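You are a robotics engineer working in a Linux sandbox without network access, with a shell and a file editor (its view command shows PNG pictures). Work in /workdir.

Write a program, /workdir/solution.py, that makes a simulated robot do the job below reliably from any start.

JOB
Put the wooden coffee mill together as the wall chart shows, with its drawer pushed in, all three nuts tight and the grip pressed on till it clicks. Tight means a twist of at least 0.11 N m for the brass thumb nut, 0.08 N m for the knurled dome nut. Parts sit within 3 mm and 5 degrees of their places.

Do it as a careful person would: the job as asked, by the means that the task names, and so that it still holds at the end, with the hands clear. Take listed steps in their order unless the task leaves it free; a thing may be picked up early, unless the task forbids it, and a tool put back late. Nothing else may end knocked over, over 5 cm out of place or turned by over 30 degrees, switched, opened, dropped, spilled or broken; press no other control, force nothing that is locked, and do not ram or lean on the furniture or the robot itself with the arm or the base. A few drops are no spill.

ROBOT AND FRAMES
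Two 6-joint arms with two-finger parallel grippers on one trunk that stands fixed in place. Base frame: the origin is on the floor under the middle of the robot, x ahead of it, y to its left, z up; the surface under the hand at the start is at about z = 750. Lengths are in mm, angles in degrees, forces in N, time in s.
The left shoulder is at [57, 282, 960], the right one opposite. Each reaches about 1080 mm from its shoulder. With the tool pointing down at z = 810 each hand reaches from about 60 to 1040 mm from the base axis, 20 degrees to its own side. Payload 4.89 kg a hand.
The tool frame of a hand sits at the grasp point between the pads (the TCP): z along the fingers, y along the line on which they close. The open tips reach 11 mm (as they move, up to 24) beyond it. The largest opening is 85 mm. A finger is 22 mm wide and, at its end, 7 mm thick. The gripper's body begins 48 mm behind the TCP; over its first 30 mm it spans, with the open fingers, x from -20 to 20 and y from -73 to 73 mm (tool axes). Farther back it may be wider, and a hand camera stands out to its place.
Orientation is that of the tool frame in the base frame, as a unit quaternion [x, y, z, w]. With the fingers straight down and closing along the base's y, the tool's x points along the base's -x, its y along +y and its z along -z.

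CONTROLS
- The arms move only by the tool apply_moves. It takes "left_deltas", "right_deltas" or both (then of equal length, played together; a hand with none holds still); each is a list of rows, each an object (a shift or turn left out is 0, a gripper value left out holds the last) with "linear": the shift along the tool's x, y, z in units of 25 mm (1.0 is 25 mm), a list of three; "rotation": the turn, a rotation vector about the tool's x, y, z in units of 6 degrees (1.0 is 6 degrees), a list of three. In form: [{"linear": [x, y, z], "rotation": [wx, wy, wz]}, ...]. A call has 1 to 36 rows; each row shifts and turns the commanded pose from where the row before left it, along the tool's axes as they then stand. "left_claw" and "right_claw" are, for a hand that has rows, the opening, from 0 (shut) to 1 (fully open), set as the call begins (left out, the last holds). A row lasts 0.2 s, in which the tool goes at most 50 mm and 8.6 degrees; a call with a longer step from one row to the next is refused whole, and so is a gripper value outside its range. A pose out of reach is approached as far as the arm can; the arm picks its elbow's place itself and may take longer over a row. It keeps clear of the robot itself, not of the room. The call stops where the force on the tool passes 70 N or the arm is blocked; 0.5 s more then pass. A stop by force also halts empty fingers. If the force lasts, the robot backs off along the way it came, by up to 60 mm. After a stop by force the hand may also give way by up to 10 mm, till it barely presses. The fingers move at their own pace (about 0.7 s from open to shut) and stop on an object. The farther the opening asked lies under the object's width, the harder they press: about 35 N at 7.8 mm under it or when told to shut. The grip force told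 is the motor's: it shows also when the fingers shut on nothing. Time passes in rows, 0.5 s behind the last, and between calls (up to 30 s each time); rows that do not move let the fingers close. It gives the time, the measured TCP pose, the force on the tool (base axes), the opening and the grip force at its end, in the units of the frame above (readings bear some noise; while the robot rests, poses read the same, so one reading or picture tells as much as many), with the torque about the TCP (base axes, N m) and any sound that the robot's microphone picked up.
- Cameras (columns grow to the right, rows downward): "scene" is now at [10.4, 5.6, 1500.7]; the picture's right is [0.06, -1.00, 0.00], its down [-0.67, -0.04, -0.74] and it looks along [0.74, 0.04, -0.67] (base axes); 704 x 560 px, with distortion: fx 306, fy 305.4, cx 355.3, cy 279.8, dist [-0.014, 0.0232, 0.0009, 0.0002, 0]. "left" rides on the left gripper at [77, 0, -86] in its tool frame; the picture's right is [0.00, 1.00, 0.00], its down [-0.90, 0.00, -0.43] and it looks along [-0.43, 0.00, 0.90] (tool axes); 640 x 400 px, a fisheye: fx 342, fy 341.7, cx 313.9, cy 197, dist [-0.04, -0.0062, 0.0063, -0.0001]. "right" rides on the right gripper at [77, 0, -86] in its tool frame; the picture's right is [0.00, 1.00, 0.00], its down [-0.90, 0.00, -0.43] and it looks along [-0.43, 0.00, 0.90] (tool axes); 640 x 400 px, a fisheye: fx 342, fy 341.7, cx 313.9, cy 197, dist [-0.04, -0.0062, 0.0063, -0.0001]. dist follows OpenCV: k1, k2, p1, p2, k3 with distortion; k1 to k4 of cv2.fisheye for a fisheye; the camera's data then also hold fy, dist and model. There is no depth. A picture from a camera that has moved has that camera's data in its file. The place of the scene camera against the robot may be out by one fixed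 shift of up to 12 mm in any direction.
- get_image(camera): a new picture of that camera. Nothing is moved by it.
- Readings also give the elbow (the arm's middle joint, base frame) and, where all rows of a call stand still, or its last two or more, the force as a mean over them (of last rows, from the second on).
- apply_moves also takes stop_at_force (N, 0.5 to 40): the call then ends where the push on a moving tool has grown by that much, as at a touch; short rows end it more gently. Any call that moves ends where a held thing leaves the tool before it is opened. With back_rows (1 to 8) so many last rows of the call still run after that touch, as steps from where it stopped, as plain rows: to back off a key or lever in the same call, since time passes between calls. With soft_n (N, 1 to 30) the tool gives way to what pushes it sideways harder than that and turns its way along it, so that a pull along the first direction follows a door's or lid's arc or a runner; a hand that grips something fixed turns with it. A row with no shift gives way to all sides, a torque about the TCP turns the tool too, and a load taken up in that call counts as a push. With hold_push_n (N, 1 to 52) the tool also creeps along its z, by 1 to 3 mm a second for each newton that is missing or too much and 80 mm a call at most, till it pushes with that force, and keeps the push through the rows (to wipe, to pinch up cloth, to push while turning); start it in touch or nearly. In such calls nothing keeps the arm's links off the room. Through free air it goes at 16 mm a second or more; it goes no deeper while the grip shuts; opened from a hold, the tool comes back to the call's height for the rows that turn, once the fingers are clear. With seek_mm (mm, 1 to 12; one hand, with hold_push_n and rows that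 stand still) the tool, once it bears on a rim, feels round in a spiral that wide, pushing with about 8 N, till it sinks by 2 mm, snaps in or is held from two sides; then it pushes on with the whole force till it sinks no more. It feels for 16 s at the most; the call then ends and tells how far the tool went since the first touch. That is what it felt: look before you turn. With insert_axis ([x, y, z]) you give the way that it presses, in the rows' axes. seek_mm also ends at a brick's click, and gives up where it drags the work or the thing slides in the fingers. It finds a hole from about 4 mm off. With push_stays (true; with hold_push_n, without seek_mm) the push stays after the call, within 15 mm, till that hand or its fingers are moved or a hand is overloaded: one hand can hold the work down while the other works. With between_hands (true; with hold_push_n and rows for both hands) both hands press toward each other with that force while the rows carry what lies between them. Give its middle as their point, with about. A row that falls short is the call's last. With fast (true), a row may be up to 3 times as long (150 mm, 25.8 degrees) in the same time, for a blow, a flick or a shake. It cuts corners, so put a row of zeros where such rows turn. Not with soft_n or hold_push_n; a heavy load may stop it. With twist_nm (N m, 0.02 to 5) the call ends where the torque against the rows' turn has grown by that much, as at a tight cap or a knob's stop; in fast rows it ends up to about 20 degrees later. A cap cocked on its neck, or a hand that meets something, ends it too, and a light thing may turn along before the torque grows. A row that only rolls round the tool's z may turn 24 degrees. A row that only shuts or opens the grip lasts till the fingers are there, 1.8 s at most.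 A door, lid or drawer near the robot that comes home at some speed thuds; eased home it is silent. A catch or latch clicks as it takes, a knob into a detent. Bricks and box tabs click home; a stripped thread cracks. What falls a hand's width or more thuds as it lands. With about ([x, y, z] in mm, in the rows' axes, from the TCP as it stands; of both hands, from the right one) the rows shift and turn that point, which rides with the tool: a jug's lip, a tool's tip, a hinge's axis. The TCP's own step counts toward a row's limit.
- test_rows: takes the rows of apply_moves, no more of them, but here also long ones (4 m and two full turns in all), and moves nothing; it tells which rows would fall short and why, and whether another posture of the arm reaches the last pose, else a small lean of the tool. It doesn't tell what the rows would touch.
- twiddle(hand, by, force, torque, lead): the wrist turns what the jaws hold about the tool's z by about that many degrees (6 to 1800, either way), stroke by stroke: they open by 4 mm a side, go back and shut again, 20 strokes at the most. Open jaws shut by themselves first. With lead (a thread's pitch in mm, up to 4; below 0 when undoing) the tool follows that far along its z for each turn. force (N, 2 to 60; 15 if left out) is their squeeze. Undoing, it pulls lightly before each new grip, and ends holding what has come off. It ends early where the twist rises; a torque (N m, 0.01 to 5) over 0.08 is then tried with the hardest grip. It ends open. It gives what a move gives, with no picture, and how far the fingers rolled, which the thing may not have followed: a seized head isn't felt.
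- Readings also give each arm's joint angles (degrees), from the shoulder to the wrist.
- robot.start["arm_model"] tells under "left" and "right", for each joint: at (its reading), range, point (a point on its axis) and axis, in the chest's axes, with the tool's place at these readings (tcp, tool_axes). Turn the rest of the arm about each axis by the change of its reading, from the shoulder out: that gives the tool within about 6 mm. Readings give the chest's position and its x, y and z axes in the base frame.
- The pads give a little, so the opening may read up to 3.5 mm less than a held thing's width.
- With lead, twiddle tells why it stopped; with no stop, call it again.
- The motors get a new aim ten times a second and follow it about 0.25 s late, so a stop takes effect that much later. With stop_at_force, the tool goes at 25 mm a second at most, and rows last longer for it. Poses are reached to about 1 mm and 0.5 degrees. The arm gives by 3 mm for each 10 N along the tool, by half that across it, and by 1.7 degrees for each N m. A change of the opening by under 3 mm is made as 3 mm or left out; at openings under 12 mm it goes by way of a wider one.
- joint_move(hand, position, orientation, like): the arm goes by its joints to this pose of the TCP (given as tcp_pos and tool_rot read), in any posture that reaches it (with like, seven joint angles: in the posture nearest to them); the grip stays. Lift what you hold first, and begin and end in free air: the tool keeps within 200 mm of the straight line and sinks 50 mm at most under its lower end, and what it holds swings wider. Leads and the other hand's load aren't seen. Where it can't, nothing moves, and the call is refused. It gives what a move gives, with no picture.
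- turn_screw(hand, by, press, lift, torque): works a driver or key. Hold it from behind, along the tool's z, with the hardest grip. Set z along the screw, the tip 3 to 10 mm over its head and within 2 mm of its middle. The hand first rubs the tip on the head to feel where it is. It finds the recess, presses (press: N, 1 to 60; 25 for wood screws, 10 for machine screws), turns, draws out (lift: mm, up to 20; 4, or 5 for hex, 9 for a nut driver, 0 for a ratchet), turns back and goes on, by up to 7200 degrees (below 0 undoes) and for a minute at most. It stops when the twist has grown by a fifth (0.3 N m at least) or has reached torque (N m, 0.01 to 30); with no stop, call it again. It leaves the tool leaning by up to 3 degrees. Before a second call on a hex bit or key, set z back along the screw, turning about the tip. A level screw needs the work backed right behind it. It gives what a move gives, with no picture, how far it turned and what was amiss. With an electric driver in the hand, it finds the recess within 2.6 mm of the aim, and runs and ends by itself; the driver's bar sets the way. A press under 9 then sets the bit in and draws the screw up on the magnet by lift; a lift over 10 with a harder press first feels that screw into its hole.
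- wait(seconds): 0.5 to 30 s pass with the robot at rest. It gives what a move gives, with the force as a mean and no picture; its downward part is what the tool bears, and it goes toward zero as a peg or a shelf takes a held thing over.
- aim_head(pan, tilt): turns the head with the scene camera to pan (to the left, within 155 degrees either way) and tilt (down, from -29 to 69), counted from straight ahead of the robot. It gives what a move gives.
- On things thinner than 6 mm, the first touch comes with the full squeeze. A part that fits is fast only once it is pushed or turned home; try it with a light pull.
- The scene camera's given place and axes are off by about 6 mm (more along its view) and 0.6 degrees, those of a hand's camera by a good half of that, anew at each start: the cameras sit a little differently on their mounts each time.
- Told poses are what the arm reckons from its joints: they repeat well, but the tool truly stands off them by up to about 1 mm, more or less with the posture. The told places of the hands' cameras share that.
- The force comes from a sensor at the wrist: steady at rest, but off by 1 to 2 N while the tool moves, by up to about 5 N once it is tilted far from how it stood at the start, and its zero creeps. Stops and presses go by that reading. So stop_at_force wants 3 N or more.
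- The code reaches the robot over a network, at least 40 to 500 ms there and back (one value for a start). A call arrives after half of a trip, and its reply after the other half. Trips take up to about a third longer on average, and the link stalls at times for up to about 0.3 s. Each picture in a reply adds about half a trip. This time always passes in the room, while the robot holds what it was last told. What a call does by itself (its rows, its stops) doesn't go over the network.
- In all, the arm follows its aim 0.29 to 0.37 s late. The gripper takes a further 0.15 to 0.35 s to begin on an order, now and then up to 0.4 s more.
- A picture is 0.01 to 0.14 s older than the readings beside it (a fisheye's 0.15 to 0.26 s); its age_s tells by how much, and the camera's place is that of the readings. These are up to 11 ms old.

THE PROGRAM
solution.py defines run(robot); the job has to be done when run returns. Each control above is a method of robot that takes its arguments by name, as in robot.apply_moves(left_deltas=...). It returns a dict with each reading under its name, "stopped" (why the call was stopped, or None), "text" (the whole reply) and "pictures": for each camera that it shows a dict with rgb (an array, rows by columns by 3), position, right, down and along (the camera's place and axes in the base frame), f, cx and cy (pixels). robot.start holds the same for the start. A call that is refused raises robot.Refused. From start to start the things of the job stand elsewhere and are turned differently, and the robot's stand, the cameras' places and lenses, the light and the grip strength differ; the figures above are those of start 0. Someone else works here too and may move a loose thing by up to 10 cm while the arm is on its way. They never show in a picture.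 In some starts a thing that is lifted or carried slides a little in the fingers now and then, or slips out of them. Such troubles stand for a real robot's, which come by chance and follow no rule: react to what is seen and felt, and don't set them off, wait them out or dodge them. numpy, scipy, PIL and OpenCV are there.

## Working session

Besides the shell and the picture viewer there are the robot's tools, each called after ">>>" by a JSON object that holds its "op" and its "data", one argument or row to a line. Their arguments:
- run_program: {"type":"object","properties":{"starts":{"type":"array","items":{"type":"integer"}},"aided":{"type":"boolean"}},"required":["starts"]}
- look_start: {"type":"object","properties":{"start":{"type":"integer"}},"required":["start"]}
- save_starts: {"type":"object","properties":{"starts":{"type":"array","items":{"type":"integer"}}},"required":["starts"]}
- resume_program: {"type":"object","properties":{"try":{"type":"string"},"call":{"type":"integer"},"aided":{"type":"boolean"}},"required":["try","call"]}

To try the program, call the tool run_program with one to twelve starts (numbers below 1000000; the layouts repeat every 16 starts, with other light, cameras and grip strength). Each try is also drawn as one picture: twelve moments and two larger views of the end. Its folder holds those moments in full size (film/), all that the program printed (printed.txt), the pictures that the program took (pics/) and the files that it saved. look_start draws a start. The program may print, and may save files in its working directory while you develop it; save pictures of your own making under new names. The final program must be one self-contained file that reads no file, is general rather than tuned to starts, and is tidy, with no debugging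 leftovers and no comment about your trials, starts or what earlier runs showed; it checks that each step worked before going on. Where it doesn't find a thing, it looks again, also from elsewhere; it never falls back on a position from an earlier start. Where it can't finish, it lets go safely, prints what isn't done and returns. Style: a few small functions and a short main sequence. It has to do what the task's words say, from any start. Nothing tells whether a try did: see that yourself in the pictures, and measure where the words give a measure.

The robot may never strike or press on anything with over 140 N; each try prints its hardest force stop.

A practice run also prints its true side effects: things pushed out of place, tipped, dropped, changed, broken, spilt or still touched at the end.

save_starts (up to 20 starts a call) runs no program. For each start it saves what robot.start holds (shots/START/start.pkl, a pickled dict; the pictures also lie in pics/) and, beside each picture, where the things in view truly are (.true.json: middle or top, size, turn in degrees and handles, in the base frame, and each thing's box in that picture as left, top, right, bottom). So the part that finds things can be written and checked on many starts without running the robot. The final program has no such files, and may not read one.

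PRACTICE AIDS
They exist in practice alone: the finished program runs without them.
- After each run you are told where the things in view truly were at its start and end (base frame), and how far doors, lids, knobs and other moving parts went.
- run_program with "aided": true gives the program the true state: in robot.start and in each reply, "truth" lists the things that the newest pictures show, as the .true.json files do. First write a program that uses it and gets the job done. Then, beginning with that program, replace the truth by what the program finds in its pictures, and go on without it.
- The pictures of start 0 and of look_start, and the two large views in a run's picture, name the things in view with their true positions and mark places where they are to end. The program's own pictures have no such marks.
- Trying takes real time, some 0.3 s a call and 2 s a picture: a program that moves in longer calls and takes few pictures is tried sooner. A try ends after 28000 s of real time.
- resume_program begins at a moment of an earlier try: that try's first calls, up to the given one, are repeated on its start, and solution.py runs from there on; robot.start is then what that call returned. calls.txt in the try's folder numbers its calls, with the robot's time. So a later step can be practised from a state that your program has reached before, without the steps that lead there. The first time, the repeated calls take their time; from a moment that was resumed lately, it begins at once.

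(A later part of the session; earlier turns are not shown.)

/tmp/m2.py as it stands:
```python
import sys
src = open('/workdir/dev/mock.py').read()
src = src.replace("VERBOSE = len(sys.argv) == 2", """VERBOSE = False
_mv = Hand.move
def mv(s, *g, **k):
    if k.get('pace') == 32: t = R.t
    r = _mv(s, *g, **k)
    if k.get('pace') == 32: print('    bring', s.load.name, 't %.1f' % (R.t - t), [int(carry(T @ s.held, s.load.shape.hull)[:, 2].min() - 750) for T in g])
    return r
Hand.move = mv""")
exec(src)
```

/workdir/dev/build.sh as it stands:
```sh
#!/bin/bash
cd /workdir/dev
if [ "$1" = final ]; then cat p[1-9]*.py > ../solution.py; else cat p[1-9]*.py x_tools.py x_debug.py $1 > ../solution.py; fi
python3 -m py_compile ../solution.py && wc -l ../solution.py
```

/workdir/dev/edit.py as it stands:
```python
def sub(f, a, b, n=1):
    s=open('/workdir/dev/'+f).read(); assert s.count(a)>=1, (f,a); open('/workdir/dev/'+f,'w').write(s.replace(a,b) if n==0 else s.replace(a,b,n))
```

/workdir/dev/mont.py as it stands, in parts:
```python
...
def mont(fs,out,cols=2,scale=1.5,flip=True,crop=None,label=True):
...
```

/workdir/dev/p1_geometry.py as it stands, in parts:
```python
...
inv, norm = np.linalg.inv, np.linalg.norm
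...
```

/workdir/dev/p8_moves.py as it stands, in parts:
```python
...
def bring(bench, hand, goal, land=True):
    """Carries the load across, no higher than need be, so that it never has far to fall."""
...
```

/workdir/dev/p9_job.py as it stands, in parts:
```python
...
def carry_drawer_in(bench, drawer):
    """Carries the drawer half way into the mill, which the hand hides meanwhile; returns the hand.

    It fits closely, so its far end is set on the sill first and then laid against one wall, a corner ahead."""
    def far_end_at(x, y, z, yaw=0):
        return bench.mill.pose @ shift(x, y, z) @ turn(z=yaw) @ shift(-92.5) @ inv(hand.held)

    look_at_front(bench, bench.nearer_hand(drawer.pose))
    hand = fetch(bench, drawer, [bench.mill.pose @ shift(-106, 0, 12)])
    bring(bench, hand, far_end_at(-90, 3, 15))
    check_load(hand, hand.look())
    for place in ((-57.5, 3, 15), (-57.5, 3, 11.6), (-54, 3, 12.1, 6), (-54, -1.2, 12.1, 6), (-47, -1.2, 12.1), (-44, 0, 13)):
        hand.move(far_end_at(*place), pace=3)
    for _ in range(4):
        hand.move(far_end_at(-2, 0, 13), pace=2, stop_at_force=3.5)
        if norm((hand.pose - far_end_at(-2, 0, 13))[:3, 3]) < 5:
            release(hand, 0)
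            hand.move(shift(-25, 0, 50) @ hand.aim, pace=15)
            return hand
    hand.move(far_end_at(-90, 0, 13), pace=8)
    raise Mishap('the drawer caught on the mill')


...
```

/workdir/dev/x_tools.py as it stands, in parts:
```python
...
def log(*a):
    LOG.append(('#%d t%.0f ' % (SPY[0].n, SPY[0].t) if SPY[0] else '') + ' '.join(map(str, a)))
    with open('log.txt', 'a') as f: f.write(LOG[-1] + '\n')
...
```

```bash
cd /workdir/dev; cat > /tmp/e3.py <<'EOF'
import sys; sys.path.insert(0, '/workdir/dev')
from edit import sub
sub('p9_job.py', """    bring(bench, hand, far_end_at(-90, 3, 15))
""", """    beside = np.clip((inv(bench.mill.pose) @ hand.pose @ hand.held)[1, 3], -150, 150)
    bring(bench, hand, far_end_at(-88, beside, 15), land=False)
    bring(bench, hand, far_end_at(-88, 3, 15))
""")
sub('p9_job.py', "far_end_at(-90, 0, 13)", "far_end_at(-88, 0, 13)")
EOF
python3 /tmp/e3.py; cd /tmp; timeout 500 python3 m2.py 11 8 0 15 2>&1 | grep -E 'drawer|START|togeth|!!|Mish'; cd /workdir/dev; ./build.sh
```

```text
START 11 mill [690.  20.] -> [575.5  16.4]
    bring drawer t 3.0 [52, 52, 52, 52, 52, 52, 52, 52, 52, 52, 52]
    bring drawer t 2.6 [52, 52, 52, 52, 52, 52, 52, 15]
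The coffee mill is put together.
START 8 mill [854.  16.] -> [731.   19.6]
    bring drawer t 3.0 [52, 52, 52, 52, 52, 52, 52, 52, 52, 52, 52]
    bring drawer t 2.6 [52, 52, 52, 52, 52, 52, 52, 15]
The coffee mill is put together.
START 0 mill [790. 120.] -> [681.9 120.2]
    bring drawer t 3.0 [52, 52, 52, 52, 52, 52, 52, 52, 52, 52, 52]
    bring drawer t 2.6 [52, 52, 52, 52, 52, 52, 52, 15]
The coffee mill is put together.
START 15 mill [842. -72.] -> [721.5 -81. ]
    bring drawer t 3.2 [52, 52, 52, 52, 52, 52, 52, 52, 52, 52, 52, 52]
    bring drawer t 2.6 [52, 52, 52, 52, 52, 52, 52, 15]
The coffee mill is put together.
1478 ../solution.py
```

>>> {"op": "run_program", "data": {
  "starts": [82,96,97,101,102,103,105,107],
  "aided": true
}}

```text
start 82: the program ran to its end; ended at 1437 s after 549 calls; force stops 0; side effects: none; picture: runs/026_start82/film.png
truly, at the start (base frame, mm): coffee mill body middle [790.0, 70.0, 820.0], turned -90.0 degrees; grounds drawer middle [819.0, 281.0, 773.0], turned -90.0 degrees; black bridge middle [794.0, 187.0, 765.0], turned 0.0 degrees; mill spindle middle [827.0, -165.0, 813.0], turned -90.0 degrees; grinding ring middle [899.0, -161.0, 764.0], turned -90.0 degrees; copper hopper middle [887.0, -63.0, 773.0], turned -90.0 degrees; white spacer middle [766.0, -170.0, 760.0], turned -60.0 degrees; setting wheel middle [764.0, -83.0, 758.0], turned -96.0 degrees; mill crank middle [814.0, -73.0, 765.0], turned -90.0 degrees; brass thumb nut middle [724.0, 309.0, 761.0], turned -90.0 degrees; brass thumb nut middle [724.0, 257.0, 761.0], turned -90.0 degrees; knurled dome nut middle [718.0, -52.0, 764.0], turned -149.0 degrees; wooden crank grip middle [725.0, -173.0, 767.0], turned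 77.0 degrees; bar spoon middle [725.0, -360.0, 754.0], turned 88.0 degrees; blue ice cream ball middle [813.0, -270.0, 779.0], turned -10.0 degrees; green ice cream ball middle [831.0, -239.0, 779.0], turned -50.0 degrees
truly, at the end (base frame, mm): coffee mill body middle [717.0, 74.0, 820.0], turned -89.0 degrees; grounds drawer middle [695.0, 74.0, 781.0], turned -89.0 degrees; black bridge middle [716.0, 75.0, 878.0], turned -89.0 degrees; mill spindle middle [716.0, 74.0, 864.0], turned -175.0 degrees; grinding ring middle [717.0, 74.0, 834.0], turned -58.0 degrees; copper hopper middle [717.0, 74.0, 855.0], turned 166.0 degrees; white spacer middle [715.0, 74.0, 890.0], turned -64.0 degrees; setting wheel middle [716.0, 74.0, 900.0], turned -151.0 degrees; mill crank middle [715.0, 40.0, 915.0], turned -90.0 degrees; brass thumb nut middle [718.0, 25.0, 889.0], turned -108.0 degrees; brass thumb nut middle [716.0, 123.0, 889.0], turned -113.0 degrees; knurled dome nut middle [715.0, 74.0, 924.0], turned 138.0 degrees; wooden crank grip middle [715.0, 5.0, 928.0], turned 142.0 degrees; bar spoon middle [725.0, -360.0, 754.0], turned 88.0 degrees; blue ice cream ball middle [813.0, -270.0, 779.0], turned -10.0 degrees; green ice cream ball middle [831.0, -239.0, 779.0], turned -50.0 degrees
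Mishap: the drawer caught on the mill
Mishap: the dome nut has come off
The coffee mill is put together.

start 96: the program ran to its end; ended at 1338 s after 475 calls; force stops 0; side effects: none; picture: runs/026_start96/film.png
truly, at the start (base frame, mm): coffee mill body middle [790.0, 120.0, 820.0], turned -90.0 degrees; grounds drawer middle [819.0, 331.0, 773.0], turned -90.0 degrees; black bridge middle [794.0, 237.0, 765.0], turned 0.0 degrees; mill spindle middle [827.0, -115.0, 813.0], turned -90.0 degrees; grinding ring middle [899.0, -111.0, 764.0], turned -90.0 degrees; copper hopper middle [887.0, -13.0, 773.0], turned -90.0 degrees; white spacer middle [723.0, -59.0, 760.0], turned -153.0 degrees; setting wheel middle [746.0, 11.0, 758.0], turned 59.0 degrees; mill crank middle [814.0, -23.0, 765.0], turned -90.0 degrees; brass thumb nut middle [724.0, 359.0, 761.0], turned -90.0 degrees; brass thumb nut middle [724.0, 307.0, 761.0], turned -90.0 degrees; knurled dome nut middle [765.0, -109.0, 764.0], turned -90.0 degrees; wooden crank grip middle [720.0, -118.0, 767.0], turned -62.0 degrees; mug middle [770.0, 445.0, 797.0], turned 110.0 degrees; left mill tray middle [794.0, 297.0, 756.0], turned -90.0 degrees; bar spoon middle [725.0, -310.0, 754.0], turned 88.0 degrees
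truly, at the end (base frame, mm): coffee mill body middle [688.0, 119.0, 820.0], turned -90.0 degrees; grounds drawer middle [666.0, 119.0, 781.0], turned -90.0 degrees; black bridge middle [688.0, 120.0, 878.0], turned -90.0 degrees; mill spindle middle [688.0, 119.0, 863.0], turned -166.0 degrees; grinding ring middle [688.0, 119.0, 834.0], turned -60.0 degrees; copper hopper middle [688.0, 120.0, 855.0], turned -45.0 degrees; white spacer middle [688.0, 119.0, 890.0], turned 177.0 degrees; setting wheel middle [688.0, 119.0, 900.0], turned -50.0 degrees; mill crank middle [688.0, 85.0, 915.0], turned -90.0 degrees; brass thumb nut middle [688.0, 70.0, 889.0], turned -110.0 degrees; brass thumb nut middle [688.0, 168.0, 889.0], turned -112.0 degrees; knurled dome nut middle [688.0, 119.0, 924.0], turned -94.0 degrees; wooden crank grip middle [688.0, 50.0, 927.0], turned -38.0 degrees; mug middle [770.0, 445.0, 797.0], turned 110.0 degrees; left mill tray middle [794.0, 297.0, 756.0], turned -90.0 degrees; bar spoon middle [725.0, -310.0, 754.0], turned 88.0 degrees
Mishap: the right hand did not get to its place
The coffee mill is put together.

start 97: the program ran to its end; ended at 1225 s after 435 calls; force stops 0; side effects: none; picture: runs/026_start97/film.png
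truly, at the start (base frame, mm): coffee mill body middle [840.0, -30.0, 820.0], turned -90.0 degrees; grounds drawer middle [869.0, 181.0, 773.0], turned -90.0 degrees; black bridge middle [844.0, 87.0, 765.0], turned 0.0 degrees; mill spindle middle [877.0, -265.0, 813.0], turned -90.0 degrees; grinding ring middle [949.0, -261.0, 764.0], turned -90.0 degrees; copper hopper middle [937.0, -163.0, 773.0], turned -90.0 degrees; white spacer middle [768.0, -266.0, 760.0], turned -77.0 degrees; setting wheel middle [815.0, -145.0, 758.0], turned -90.0 degrees; mill crank middle [864.0, -173.0, 765.0], turned -90.0 degrees; brass thumb nut middle [771.0, 137.0, 761.0], turned -21.0 degrees; brass thumb nut middle [742.0, 62.0, 757.0], turned -92.0 degrees; knurled dome nut middle [823.0, -280.0, 764.0], turned -77.0 degrees; wooden crank grip middle [717.0, -108.0, 763.0], turned -104.0 degrees; mug middle [820.0, 295.0, 797.0], turned 110.0 degrees; left mill tray middle [844.0, 147.0, 756.0], turned -90.0 degrees
truly, at the end (base frame, mm): coffee mill body middle [733.0, -31.0, 820.0], turned -91.0 degrees; grounds drawer middle [712.0, -31.0, 781.0], turned -91.0 degrees; black bridge middle [733.0, -30.0, 878.0], turned -91.0 degrees; mill spindle middle [733.0, -31.0, 864.0], turned 165.0 degrees; grinding ring middle [734.0, -31.0, 834.0], turned -61.0 degrees; copper hopper middle [734.0, -30.0, 855.0], turned -46.0 degrees; white spacer middle [733.0, -31.0, 890.0], turned -93.0 degrees; setting wheel middle [733.0, -31.0, 900.0], turned 167.0 degrees; mill crank middle [732.0, -65.0, 915.0], turned -90.0 degrees; brass thumb nut middle [733.0, -80.0, 889.0], turned 174.0 degrees; brass thumb nut middle [734.0, 18.0, 889.0], turned -118.0 degrees; knurled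 dome nut middle [732.0, -31.0, 924.0], turned 139.0 degrees; wooden crank grip middle [732.0, -100.0, 927.0], turned 104.0 degrees; mug middle [820.0, 295.0, 797.0], turned 110.0 degrees; left mill tray middle [844.0, 147.0, 756.0], turned -90.0 degrees
The coffee mill is put together.

start 101: the program ran to its end; ended at 1164 s after 432 calls; force stops 0; side effects: none; picture: runs/026_start101/film.png
truly, at the start (base frame, mm): coffee mill body middle [790.0, -30.0, 820.0], turned -90.0 degrees; grounds drawer middle [819.0, 181.0, 773.0], turned -90.0 degrees; black bridge middle [794.0, 87.0, 765.0], turned 0.0 degrees; mill spindle middle [827.0, -265.0, 813.0], turned -90.0 degrees; grinding ring middle [899.0, -261.0, 764.0], turned -90.0 degrees; copper hopper middle [887.0, -163.0, 773.0], turned -90.0 degrees; white spacer middle [785.0, -264.0, 760.0], turned 47.0 degrees; setting wheel middle [765.0, -145.0, 758.0], turned -90.0 degrees; mill crank middle [814.0, -173.0, 765.0], turned -90.0 degrees; brass thumb nut middle [724.0, 209.0, 761.0], turned -90.0 degrees; brass thumb nut middle [726.0, 147.0, 761.0], turned 83.0 degrees; knurled dome nut middle [721.0, -171.0, 764.0], turned 131.0 degrees; wooden crank grip middle [658.0, -233.0, 763.0], turned -179.0 degrees; bar spoon middle [725.0, -460.0, 754.0], turned 88.0 degrees; blue ice cream ball middle [813.0, -370.0, 779.0], turned -10.0 degrees; green ice cream ball middle [831.0, -339.0, 779.0], turned -50.0 degrees
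truly, at the end (base frame, mm): coffee mill body middle [685.0, -33.0, 820.0], turned -91.0 degrees; grounds drawer middle [663.0, -33.0, 781.0], turned -91.0 degrees; black bridge middle [685.0, -32.0, 878.0], turned -91.0 degrees; mill spindle middle [685.0, -32.0, 864.0], turned -168.0 degrees; grinding ring middle [684.0, -33.0, 834.0], turned -62.0 degrees; copper hopper middle [683.0, -33.0, 855.0], turned -63.0 degrees; white spacer middle [685.0, -32.0, 890.0], turned -49.0 degrees; setting wheel middle [686.0, -32.0, 900.0], turned 174.0 degrees; mill crank middle [685.0, -66.0, 915.0], turned -91.0 degrees; brass thumb nut middle [685.0, 16.0, 889.0], turned -54.0 degrees; brass thumb nut middle [684.0, -82.0, 889.0], turned -10.0 degrees; knurled dome nut middle [686.0, -33.0, 924.0], turned 98.0 degrees; wooden crank grip middle [684.0, -102.0, 927.0], turned 23.0 degrees; bar spoon middle [725.0, -460.0, 754.0], turned 88.0 degrees; blue ice cream ball middle [813.0, -370.0, 779.0], turned -10.0 degrees; green ice cream ball middle [831.0, -339.0, 779.0], turned -50.0 degrees
Mishap: the grip slipped out of the fingers
The coffee mill is put together.

start 102: the program ran to its end; ended at 1264 s after 490 calls; force stops 0; side effects: none; picture: runs/026_start102/film.png
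truly, at the start (base frame, mm): coffee mill body middle [790.0, -80.0, 820.0], turned -90.0 degrees; grounds drawer middle [819.0, 131.0, 773.0], turned -90.0 degrees; black bridge middle [794.0, 37.0, 765.0], turned 0.0 degrees; mill spindle middle [829.0, -306.0, 813.0], turned -91.0 degrees; grinding ring middle [901.0, -303.0, 764.0], turned -91.0 degrees; copper hopper middle [890.0, -205.0, 773.0], turned -91.0 degrees; white spacer middle [694.0, -190.0, 756.0], turned 92.0 degrees; setting wheel middle [771.0, -253.0, 758.0], turned -157.0 degrees; mill crank middle [817.0, -214.0, 765.0], turned -91.0 degrees; brass thumb nut middle [724.0, 159.0, 761.0], turned -90.0 degrees; brass thumb nut middle [724.0, 107.0, 761.0], turned -90.0 degrees; knurled dome nut middle [767.0, -300.0, 764.0], turned -91.0 degrees; wooden crank grip middle [727.0, -264.0, 767.0], turned 116.0 degrees; mug middle [770.0, 245.0, 797.0], turned 110.0 degrees; blue ice cream ball middle [813.0, -420.0, 779.0], turned -10.0 degrees; green ice cream ball middle [831.0, -389.0, 779.0], turned -50.0 degrees
truly, at the end (base frame, mm): coffee mill body middle [684.0, -75.0, 820.0], turned -90.0 degrees; grounds drawer middle [663.0, -75.0, 781.0], turned -90.0 degrees; black bridge middle [685.0, -74.0, 878.0], turned -90.0 degrees; mill spindle middle [684.0, -75.0, 863.0], turned -156.0 degrees; grinding ring middle [684.0, -75.0, 834.0], turned -60.0 degrees; copper hopper middle [685.0, -75.0, 855.0], turned -77.0 degrees; white spacer middle [685.0, -75.0, 890.0], turned 76.0 degrees; setting wheel middle [685.0, -75.0, 900.0], turned 141.0 degrees; mill crank middle [685.0, -109.0, 915.0], turned -90.0 degrees; brass thumb nut middle [684.0, -26.0, 889.0], turned -61.0 degrees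; brass thumb nut middle [684.0, -124.0, 889.0], turned 179.0 degrees; knurled dome nut middle [685.0, -75.0, 924.0], turned -47.0 degrees; wooden crank grip middle [685.0, -144.0, 927.0], turned -134.0 degrees; mug middle [770.0, 245.0, 797.0], turned 110.0 degrees; blue ice cream ball middle [813.0, -420.0, 779.0], turned -10.0 degrees; green ice cream ball middle [831.0, -389.0, 779.0], turned -50.0 degrees
The coffee mill is put together.

start 103: the program ran to its end; ended at 1257 s after 423 calls; force stops 0; side effects: none; picture: runs/026_start103/film.png
truly, at the start (base frame, mm): coffee mill body middle [787.0, -30.0, 820.0], turned -91.0 degrees; grounds drawer middle [819.0, 181.0, 773.0], turned -90.0 degrees; black bridge middle [794.0, 87.0, 765.0], turned 0.0 degrees; mill spindle middle [839.0, -264.0, 813.0], turned -90.0 degrees; grinding ring middle [911.0, -261.0, 764.0], turned -90.0 degrees; copper hopper middle [899.0, -163.0, 773.0], turned -90.0 degrees; white spacer middle [792.0, -271.0, 760.0], turned 75.0 degrees; setting wheel middle [735.0, -158.0, 758.0], turned 9.0 degrees; mill crank middle [826.0, -172.0, 765.0], turned -90.0 degrees; brass thumb nut middle [724.0, 209.0, 761.0], turned -90.0 degrees; brass thumb nut middle [722.0, 125.0, 761.0], turned -86.0 degrees; knurled dome nut middle [755.0, -272.0, 764.0], turned -6.0 degrees; wooden crank grip middle [738.0, -208.0, 767.0], turned -61.0 degrees; bar spoon middle [725.0, -460.0, 754.0], turned 88.0 degrees; blue ice cream ball middle [813.0, -370.0, 779.0], turned -10.0 degrees; green ice cream ball middle [831.0, -339.0, 779.0], turned -50.0 degrees
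truly, at the end (base frame, mm): coffee mill body middle [688.0, -31.0, 820.0], turned -91.0 degrees; grounds drawer middle [666.0, -32.0, 781.0], turned -91.0 degrees; black bridge middle [688.0, -31.0, 878.0], turned -91.0 degrees; mill spindle middle [688.0, -31.0, 863.0], turned -169.0 degrees; grinding ring middle [687.0, -32.0, 834.0], turned -60.0 degrees; copper hopper middle [687.0, -31.0, 855.0], turned -61.0 degrees; white spacer middle [688.0, -31.0, 890.0], turned -37.0 degrees; setting wheel middle [688.0, -31.0, 900.0], turned -5.0 degrees; mill crank middle [688.0, -65.0, 915.0], turned -90.0 degrees; brass thumb nut middle [687.0, -80.0, 889.0], turned -114.0 degrees; brass thumb nut middle [688.0, 18.0, 889.0], turned -114.0 degrees; knurled dome nut middle [688.0, -31.0, 924.0], turned -128.0 degrees; wooden crank grip middle [688.0, -101.0, 927.0], turned -117.0 degrees; bar spoon middle [725.0, -460.0, 754.0], turned 88.0 degrees; blue ice cream ball middle [813.0, -370.0, 779.0], turned -10.0 degrees; green ice cream ball middle [831.0, -339.0, 779.0], turned -50.0 degrees
The coffee mill is put together.

start 105: the program ran to its end; ended at 1344 s after 432 calls; force stops 0; side effects: none; picture: runs/026_start105/film.png
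truly, at the start (base frame, mm): coffee mill body middle [740.0, 120.0, 820.0], turned -90.0 degrees; grounds drawer middle [759.0, 328.0, 773.0], turned -91.0 degrees; black bridge middle [733.0, 235.0, 765.0], turned -1.0 degrees; mill spindle middle [777.0, -115.0, 813.0], turned -90.0 degrees; grinding ring middle [849.0, -111.0, 764.0], turned -90.0 degrees; copper hopper middle [837.0, -13.0, 773.0], turned -90.0 degrees; white spacer middle [721.0, -49.0, 760.0], turned -90.0 degrees; setting wheel middle [715.0, 5.0, 758.0], turned -90.0 degrees; mill crank middle [764.0, -23.0, 765.0], turned -90.0 degrees; brass thumb nut middle [665.0, 358.0, 761.0], turned -91.0 degrees; brass thumb nut middle [664.0, 306.0, 761.0], turned -91.0 degrees; knurled dome nut middle [715.0, -109.0, 764.0], turned -90.0 degrees; wooden crank grip middle [587.0, 32.0, 763.0], turned 164.0 degrees; blue ice cream ball middle [763.0, -220.0, 779.0], turned -10.0 degrees; green ice cream ball middle [781.0, -188.0, 779.0], turned -50.0 degrees; blue ice cream ball middle [780.0, -208.0, 767.0], turned 110.0 degrees
truly, at the end (base frame, mm): coffee mill body middle [629.0, 117.0, 820.0], turned -90.0 degrees; grounds drawer middle [607.0, 117.0, 781.0], turned -90.0 degrees; black bridge middle [629.0, 118.0, 878.0], turned 90.0 degrees; mill spindle middle [629.0, 117.0, 863.0], turned 179.0 degrees; grinding ring middle [628.0, 118.0, 834.0], turned -61.0 degrees; copper hopper middle [628.0, 118.0, 855.0], turned -76.0 degrees; white spacer middle [629.0, 117.0, 890.0], turned -150.0 degrees; setting wheel middle [629.0, 117.0, 900.0], turned 161.0 degrees; mill crank middle [629.0, 83.0, 915.0], turned -90.0 degrees; brass thumb nut middle [629.0, 166.0, 889.0], turned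 177.0 degrees; brass thumb nut middle [628.0, 68.0, 889.0], turned 174.0 degrees; knurled dome nut middle [629.0, 117.0, 924.0], turned 158.0 degrees; wooden crank grip middle [629.0, 48.0, 927.0], turned 118.0 degrees; blue ice cream ball middle [763.0, -220.0, 779.0], turned -10.0 degrees; green ice cream ball middle [781.0, -188.0, 779.0], turned -50.0 degrees; blue ice cream ball middle [780.0, -208.0, 767.0], turned 110.0 degrees
Mishap: the crank is not on its seat
The coffee mill is put together.

start 107: the program ran to its end; ended at 70 s after 29 calls; force stops 0; side effects: none; picture: runs/026_start107/film.png
truly, at the start (base frame, mm): coffee mill body middle [690.0, 20.0, 820.0], turned -90.0 degrees; grounds drawer middle [716.0, 227.0, 773.0], turned -92.0 degrees; black bridge middle [689.0, 134.0, 765.0], turned -2.0 degrees; mill spindle middle [727.0, -215.0, 813.0], turned -90.0 degrees; grinding ring middle [799.0, -211.0, 764.0], turned -90.0 degrees; copper hopper middle [787.0, -113.0, 773.0], turned -90.0 degrees; white spacer middle [630.0, -221.0, 760.0], turned -60.0 degrees; setting wheel middle [655.0, -91.0, 758.0], turned 100.0 degrees; mill crank middle [714.0, -123.0, 765.0], turned -90.0 degrees; brass thumb nut middle [623.0, 258.0, 761.0], turned -92.0 degrees; brass thumb nut middle [621.0, 206.0, 761.0], turned -92.0 degrees; knurled dome nut middle [652.0, -155.0, 764.0], turned -135.0 degrees; wooden crank grip middle [547.0, -85.0, 763.0], turned -107.0 degrees; blue ice cream ball middle [713.0, -320.0, 779.0], turned -10.0 degrees; mug middle [670.0, 345.0, 797.0], turned 110.0 degrees; green ice cream ball middle [731.0, -288.0, 779.0], turned -50.0 degrees
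truly, at the end (base frame, mm): coffee mill body middle [690.0, 20.0, 820.0], turned -90.0 degrees; grounds drawer middle [716.0, 227.0, 773.0], turned -92.0 degrees; black bridge middle [689.0, 134.0, 765.0], turned -2.0 degrees; mill spindle middle [727.0, -215.0, 813.0], turned -90.0 degrees; grinding ring middle [799.0, -211.0, 764.0], turned -90.0 degrees; copper hopper middle [787.0, -113.0, 773.0], turned -90.0 degrees; white spacer middle [630.0, -221.0, 760.0], turned -60.0 degrees; setting wheel middle [655.0, -91.0, 758.0], turned 100.0 degrees; mill crank middle [714.0, -123.0, 765.0], turned -90.0 degrees; brass thumb nut middle [623.0, 258.0, 761.0], turned -92.0 degrees; brass thumb nut middle [621.0, 206.0, 761.0], turned -92.0 degrees; knurled dome nut middle [652.0, -155.0, 764.0], turned -135.0 degrees; wooden crank grip middle [547.0, -85.0, 763.0], turned -107.0 degrees; blue ice cream ball middle [713.0, -320.0, 779.0], turned -10.0 degrees; mug middle [670.0, 345.0, 797.0], turned 110.0 degrees; green ice cream ball middle [731.0, -288.0, 779.0], turned -50.0 degrees
Not done: a tray is nowhere to be seen
```

```bash
cd /workdir/runs; cat 026_start107/log.txt | cut -c1-170; ls 026_start107/pics; cd /tmp; python3 -c "
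import sys,glob; sys.path.insert(0,'/workdir/dev'); from mont import mont
fs=sorted(glob.glob('/workdir/runs/026_start107/pics/*_[lr]*.png')); mont(fs[:2]+fs[-4:],'/tmp/a.png',cols=2,scale=.9,flip=False)"
```

```text
#6 t7   find_mill True [0.43, 0.43, 0.42] [689.6  18.9 750. ][0. 0. 0.] ERR [-0.4 -1.1  1. ] (true z750.0 yaw -90.0 tilt 0)
#24 t46   find_mill True [0.47, 0.47, 0.47] [690.6  19.7 750. ][ 0.  0. -0.] ERR [ 0.6 -0.3  1. ] (true z750.0 yaw -90.0 tilt 0)
#24 t46 MISHAP a tray is nowhere to be seen | last fit 0.39
#29 t70 END wall 147
000_left.json
000_left.png
000_right.json
000_right.png
000_scene.json
000_scene.png
001_left.json
001_left.png
002_right.json
002_right.png
007_right.json
007_right.png
013_left.json
013_left.png
018_left.json
018_left.png
024_right.json
024_right.png
029_right.json
029_right.png
```

View /tmp/a.png

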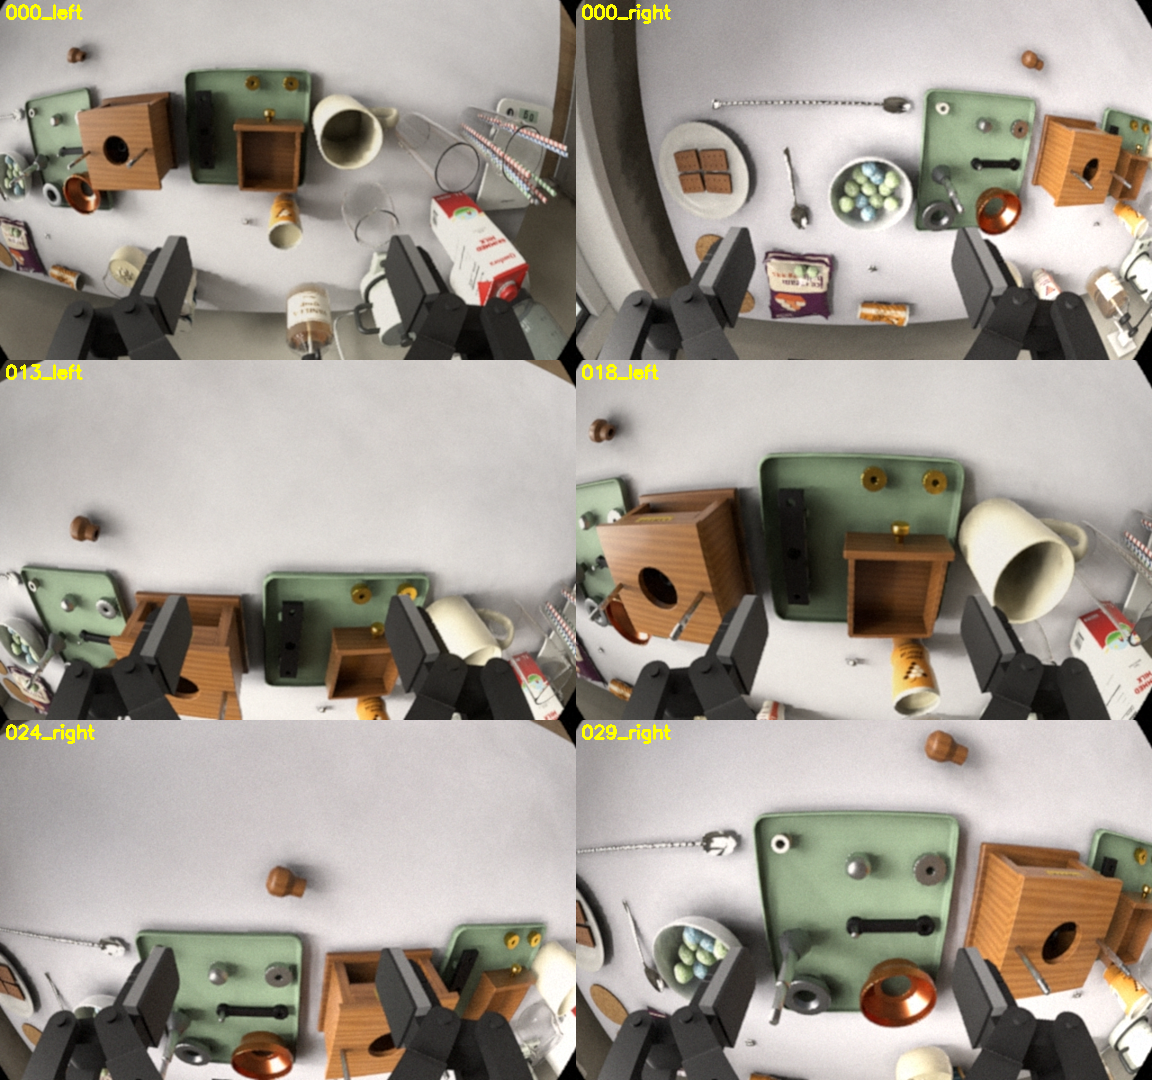

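```bash
cat > /tmp/t6.py <<'EOF'
import glob, cv2, numpy as np
np.set_printoptions(precision=2, suppress=True, linewidth=170)
R = []
fs = sorted(glob.glob('/workdir/runs/0[12]*/pics/000_[lr]*.png') + glob.glob('/workdir/shots/*/pics/000_[lr]*.png'))
for f in fs:
    rgb = cv2.imread(f)[..., ::-1].astype(float)
    old = np.median(rgb[60:160, 200:440].reshape(-1, 3), 0)
    px = rgb[:200, 120:520].reshape(-1, 3); px = px[px.min(1) > np.percentile(px.min(1), 40)]
    new = np.median(px, 0)
    R.append((np.log(new[1] / old[1]), np.log(new[0] / new[1]) - np.log(old[0] / old[1]), np.log(new[1] / new[2]) - np.log(old[1] / old[2])))
    if abs(R[-1][0]) > .2 or max(map(abs, R[-1][1:])) > .03: print(f[9:], old, new, np.array(R[-1]))
print(len(R), np.percentile(R, [5, 50, 95], axis=0))
EOF
python3 /tmp/t6.py | tail -40
```

```text
runs/025_start91/pics/000_left.png [130. 119. 105.] [178. 167. 155.] [ 0.34 -0.02 -0.05]
runs/026_start107/pics/000_left.png [109. 114.  90.] [202. 198. 195.] [ 0.55  0.06 -0.22]
shots/11/pics/000_left.png [154. 151. 149.] [200. 197. 199.] [ 0.27 -0.   -0.02]
136 [[-0.01 -0.01 -0.01]
 [ 0.02  0.   -0.  ]
 [ 0.08  0.01  0.01]]
```

```bash
cd /workdir/dev; ls; wc -l p*.py; cat p4_hand.py
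```

```text
build.sh
d0.py
d2.py
edit.py
lg.sh
mc.py
mock.py
mont.py
off.py
old
p1_geometry.py
p2_vision.py
p3_parts.py
p4_hand.py
p5_search.py
p6_bench.py
p7_plan.py
p8_moves.py
p9_job.py
resume.txt
x_debug.py
x_exp.py
x_resume.py
x_tools.py
  160 p1_geometry.py
  160 p2_vision.py
   72 p3_parts.py
  141 p4_hand.py
   80 p5_search.py
  107 p6_bench.py
   94 p7_plan.py
  230 p8_moves.py
  330 p9_job.py
 1374 total

# ---------------------------------------------------------------- the hands

DOWN = turn(y=180)
OPEN = 85.


def tool(yaw, tilt=0., roll=0.):
    """Fingers down, tilted towards the heading yaw; the camera rides on the other side."""
    return turn(z=yaw) @ turn(y=-tilt) @ turn(x=roll) @ DOWN


def fingertip(gap):
    """How far the fingers reach beyond the TCP."""
    return np.sqrt(57 ** 2 - (gap / 2 - 5.7) ** 2) - 32.7


def mirrored(boxes):
    return Shape(*[Box(np.multiply(lo, [1, s, 1]), np.multiply(hi, [1, s, 1])) for lo, hi in boxes for s in (-1, 1)])


def finger_boxes(gap):
    g, tip = gap / 2, fingertip(gap)
    return [([-11, g, tip - 40], [11, g + 7.5, tip]), ([-13, g + 5, tip - 50], [13, g + 14, tip - 18]),
            ([-20, g, tip - 62], [20, g + 34, tip - 38])]


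class PadEdges(Shape):
    """The edges of the open pads that the hand's own camera sees."""

    def __init__(self):
        self.middle, self.radius = np.zeros(3), 50
        ends = [((-11, 42.55, -24.5), (-11, 42.55, 9)), ((-9, 42.55, 11), (9, 42.55, 11)), ((11, 43.7, -24.5), (11, 43.7, 9)),
                ((11, 50.05, -24.5), (11, 50.05, 1)), ((11, 44.55, -26.5), (11, 48.55, -26.5))]
        self.lines = np.vstack([line(*np.multiply(pair, [1, s, 1]), 1.) for pair in ends for s in (-1, 1)])

    def edges(self, T, eye, others=(), step=None):
        return self.lines[:, :3], self.lines[:, 3:]


def between(a, b, pace):
    """Poses from a to b, one for each row. The yaw never passes the back, where the wrist would run out."""
    ends = [np.r_[T[:3, 3], Rotation.from_matrix((T @ DOWN)[:3, :3]).as_euler('ZYX', degrees=True)] for T in (a, b)]
    way = ends[1] - ends[0]
    n = int(max(norm(way[:3]) / pace, norm(way[3:]) / min(7.5, pace))) + 1
    return [shift(*q[:3]) @ tool(q[3], -q[4], q[5]) for q in ends[0] + np.outer(np.arange(1, n + 1) / n, way)]


class Mishap(Exception):
    """A step went wrong in a way that another try may mend."""


class Hand:
    """One arm with its camera. load is the part that it holds, held that part's pose in the tool frame."""

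    def __init__(self, robot, side):
        self.robot, self.side, self.outward = robot, side, 1 if side == 'left' else -1
        self.load, self.held, self.heard = None, None, ''
        self.note(robot.start)
        self.aim = self.home = self.pose
        self.calibrate(robot.start['pictures'][side])

    def note(self, reply):
        self.pose = shift(*reply[self.side + '_tcp_pos'])
        self.pose[:3, :3] = Rotation.from_quat(reply[self.side + '_tool_rot']).as_matrix()
        self.gap, self.force = reply[self.side + '_finger_gap'], np.array(reply[self.side + '_force'])
        self.heard += ' '.join(line for line in reply['text'].splitlines() if 'heard' in line)
        return reply

    def calibrate(self, picture):
        """Finds how the camera really sits on the hand from where the open pads show."""
        told = shift(*picture['position'])
        told[:3, :3] = Rotation.from_matrix(np.column_stack([picture[k] for k in ('right', 'down', 'along')])).as_matrix()
        told = inv(self.pose) @ told
        self.white = np.median(picture['rgb'][60:160, 200:440].reshape(-1, 3), 0)
        pads, views = PadEdges(), [View(picture, told, self.white)]
        T, _ = best_shift(pads, np.eye(4), views, grid(span(8, 1), span(8, 1), span(16, 1.5)) @ told[:3, :3].T, 2)
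        T, _ = fit(pads, T, views, [4, 4, 6, .3, .3, .3], told, told[:3, 3], expected=np.eye(4))
        self.mount = inv(T) @ told

    def look(self):
        picture = self.robot.get_image(camera=self.side)['pictures'][self.side]
        return View(picture, self.pose @ self.mount, self.white, [(mirrored(finger_boxes(self.gap)), self.pose)])

    def stretch(self, T):
        """How far the arm has to stretch for a pose, as a share of its length."""
        x, y, z = np.moveaxis(T[..., :3, 3] - 242 * T[..., :3, 2] - [60, 420 * self.outward, 960], -1, 0)
        out = np.sqrt(np.maximum(x ** 2 + y ** 2 - 134 ** 2, 0))
        bearing = np.arctan2(y, x) + self.outward * np.arctan2(134, out)
        pitch = np.arctan2(T[..., 0, 2] * np.cos(bearing) + T[..., 1, 2] * np.sin(bearing), -T[..., 2, 2])
        return np.hypot(out - 100 * np.cos(pitch), z - 100 * np.sin(pitch)) / 817

    def within_reach(self, T):
        """The pose, drawn in towards the shoulder as far as need be."""
        while self.stretch(T) > .985:
            T = shift(*5 * unit([60, 420 * self.outward, 960] - T[:3, 3])) @ T
        return T

    def move(self, *goals, pace=45., gap=None, **options):
        """Goes through the poses; tells whether the hand got to the last one unhindered."""
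        path = [self.aim]
        for goal in goals:
            path += between(path[-1], goal, pace)
        if gap is not None:
            options[self.side + '_claw'] = float(np.clip(gap / OPEN, 0, 1))
        for first in range(0, len(path) - 1, 36):
            piece = path[first:first + 37]
            steps = [inv(a) @ b for a, b in zip(piece, piece[1:])]
            options[self.side + '_deltas'] = [{'linear': (s[:3, 3] / 25).tolist(), 'rotation': (rotvec(s) / 6).tolist()}
                                              for s in steps]
            self.reply = self.note(self.robot.apply_moves(**options))
            self.aim = min(piece, key=lambda T: norm((T - self.pose)[:3, 3])) if self.reply['stopped'] else piece[-1]
            short = (self.pose - self.aim)[:3, 3]
            if norm(short) > .7:
                self.aim = shift(*short) @ self.aim
            if norm(rotvec(inv(self.aim) @ self.pose)) > 1.5:
                self.aim = self.pose
            if self.load and self.gap < self.load.width - min(4.5, self.load.width / 2):
                part = self.give_up_load()
                raise Mishap(f'the {part.name} slipped out of the fingers')
            if self.reply['stopped'] or norm(short) > 8:
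                return False
        return True

    def fingers(self, gap):
        self.move(self.aim, gap=gap)

    def twiddle(self, **options):
        """Turns what is between the fingers, then rolls the open hand back to where it began; returns the report."""
        before = self.reply[self.side + '_joint angles'][-1]
        reply = self.note(self.robot.twiddle(hand=self.side, **options))
        back = (reply[self.side + '_joint angles'][-1] - before) * self.outward
        rows = [{'rotation': [0, 0, back / 6 / (abs(back) // 20 + 1)]}] * int(abs(back) // 20 + 1)
        self.reply = self.note(self.robot.apply_moves(**{self.side + '_deltas': rows}))
        self.aim = self.pose
        return reply['text']

    def give_up_load(self):
        part, self.load = self.load, None
        part.pose = self.pose @ self.held
        return part
```

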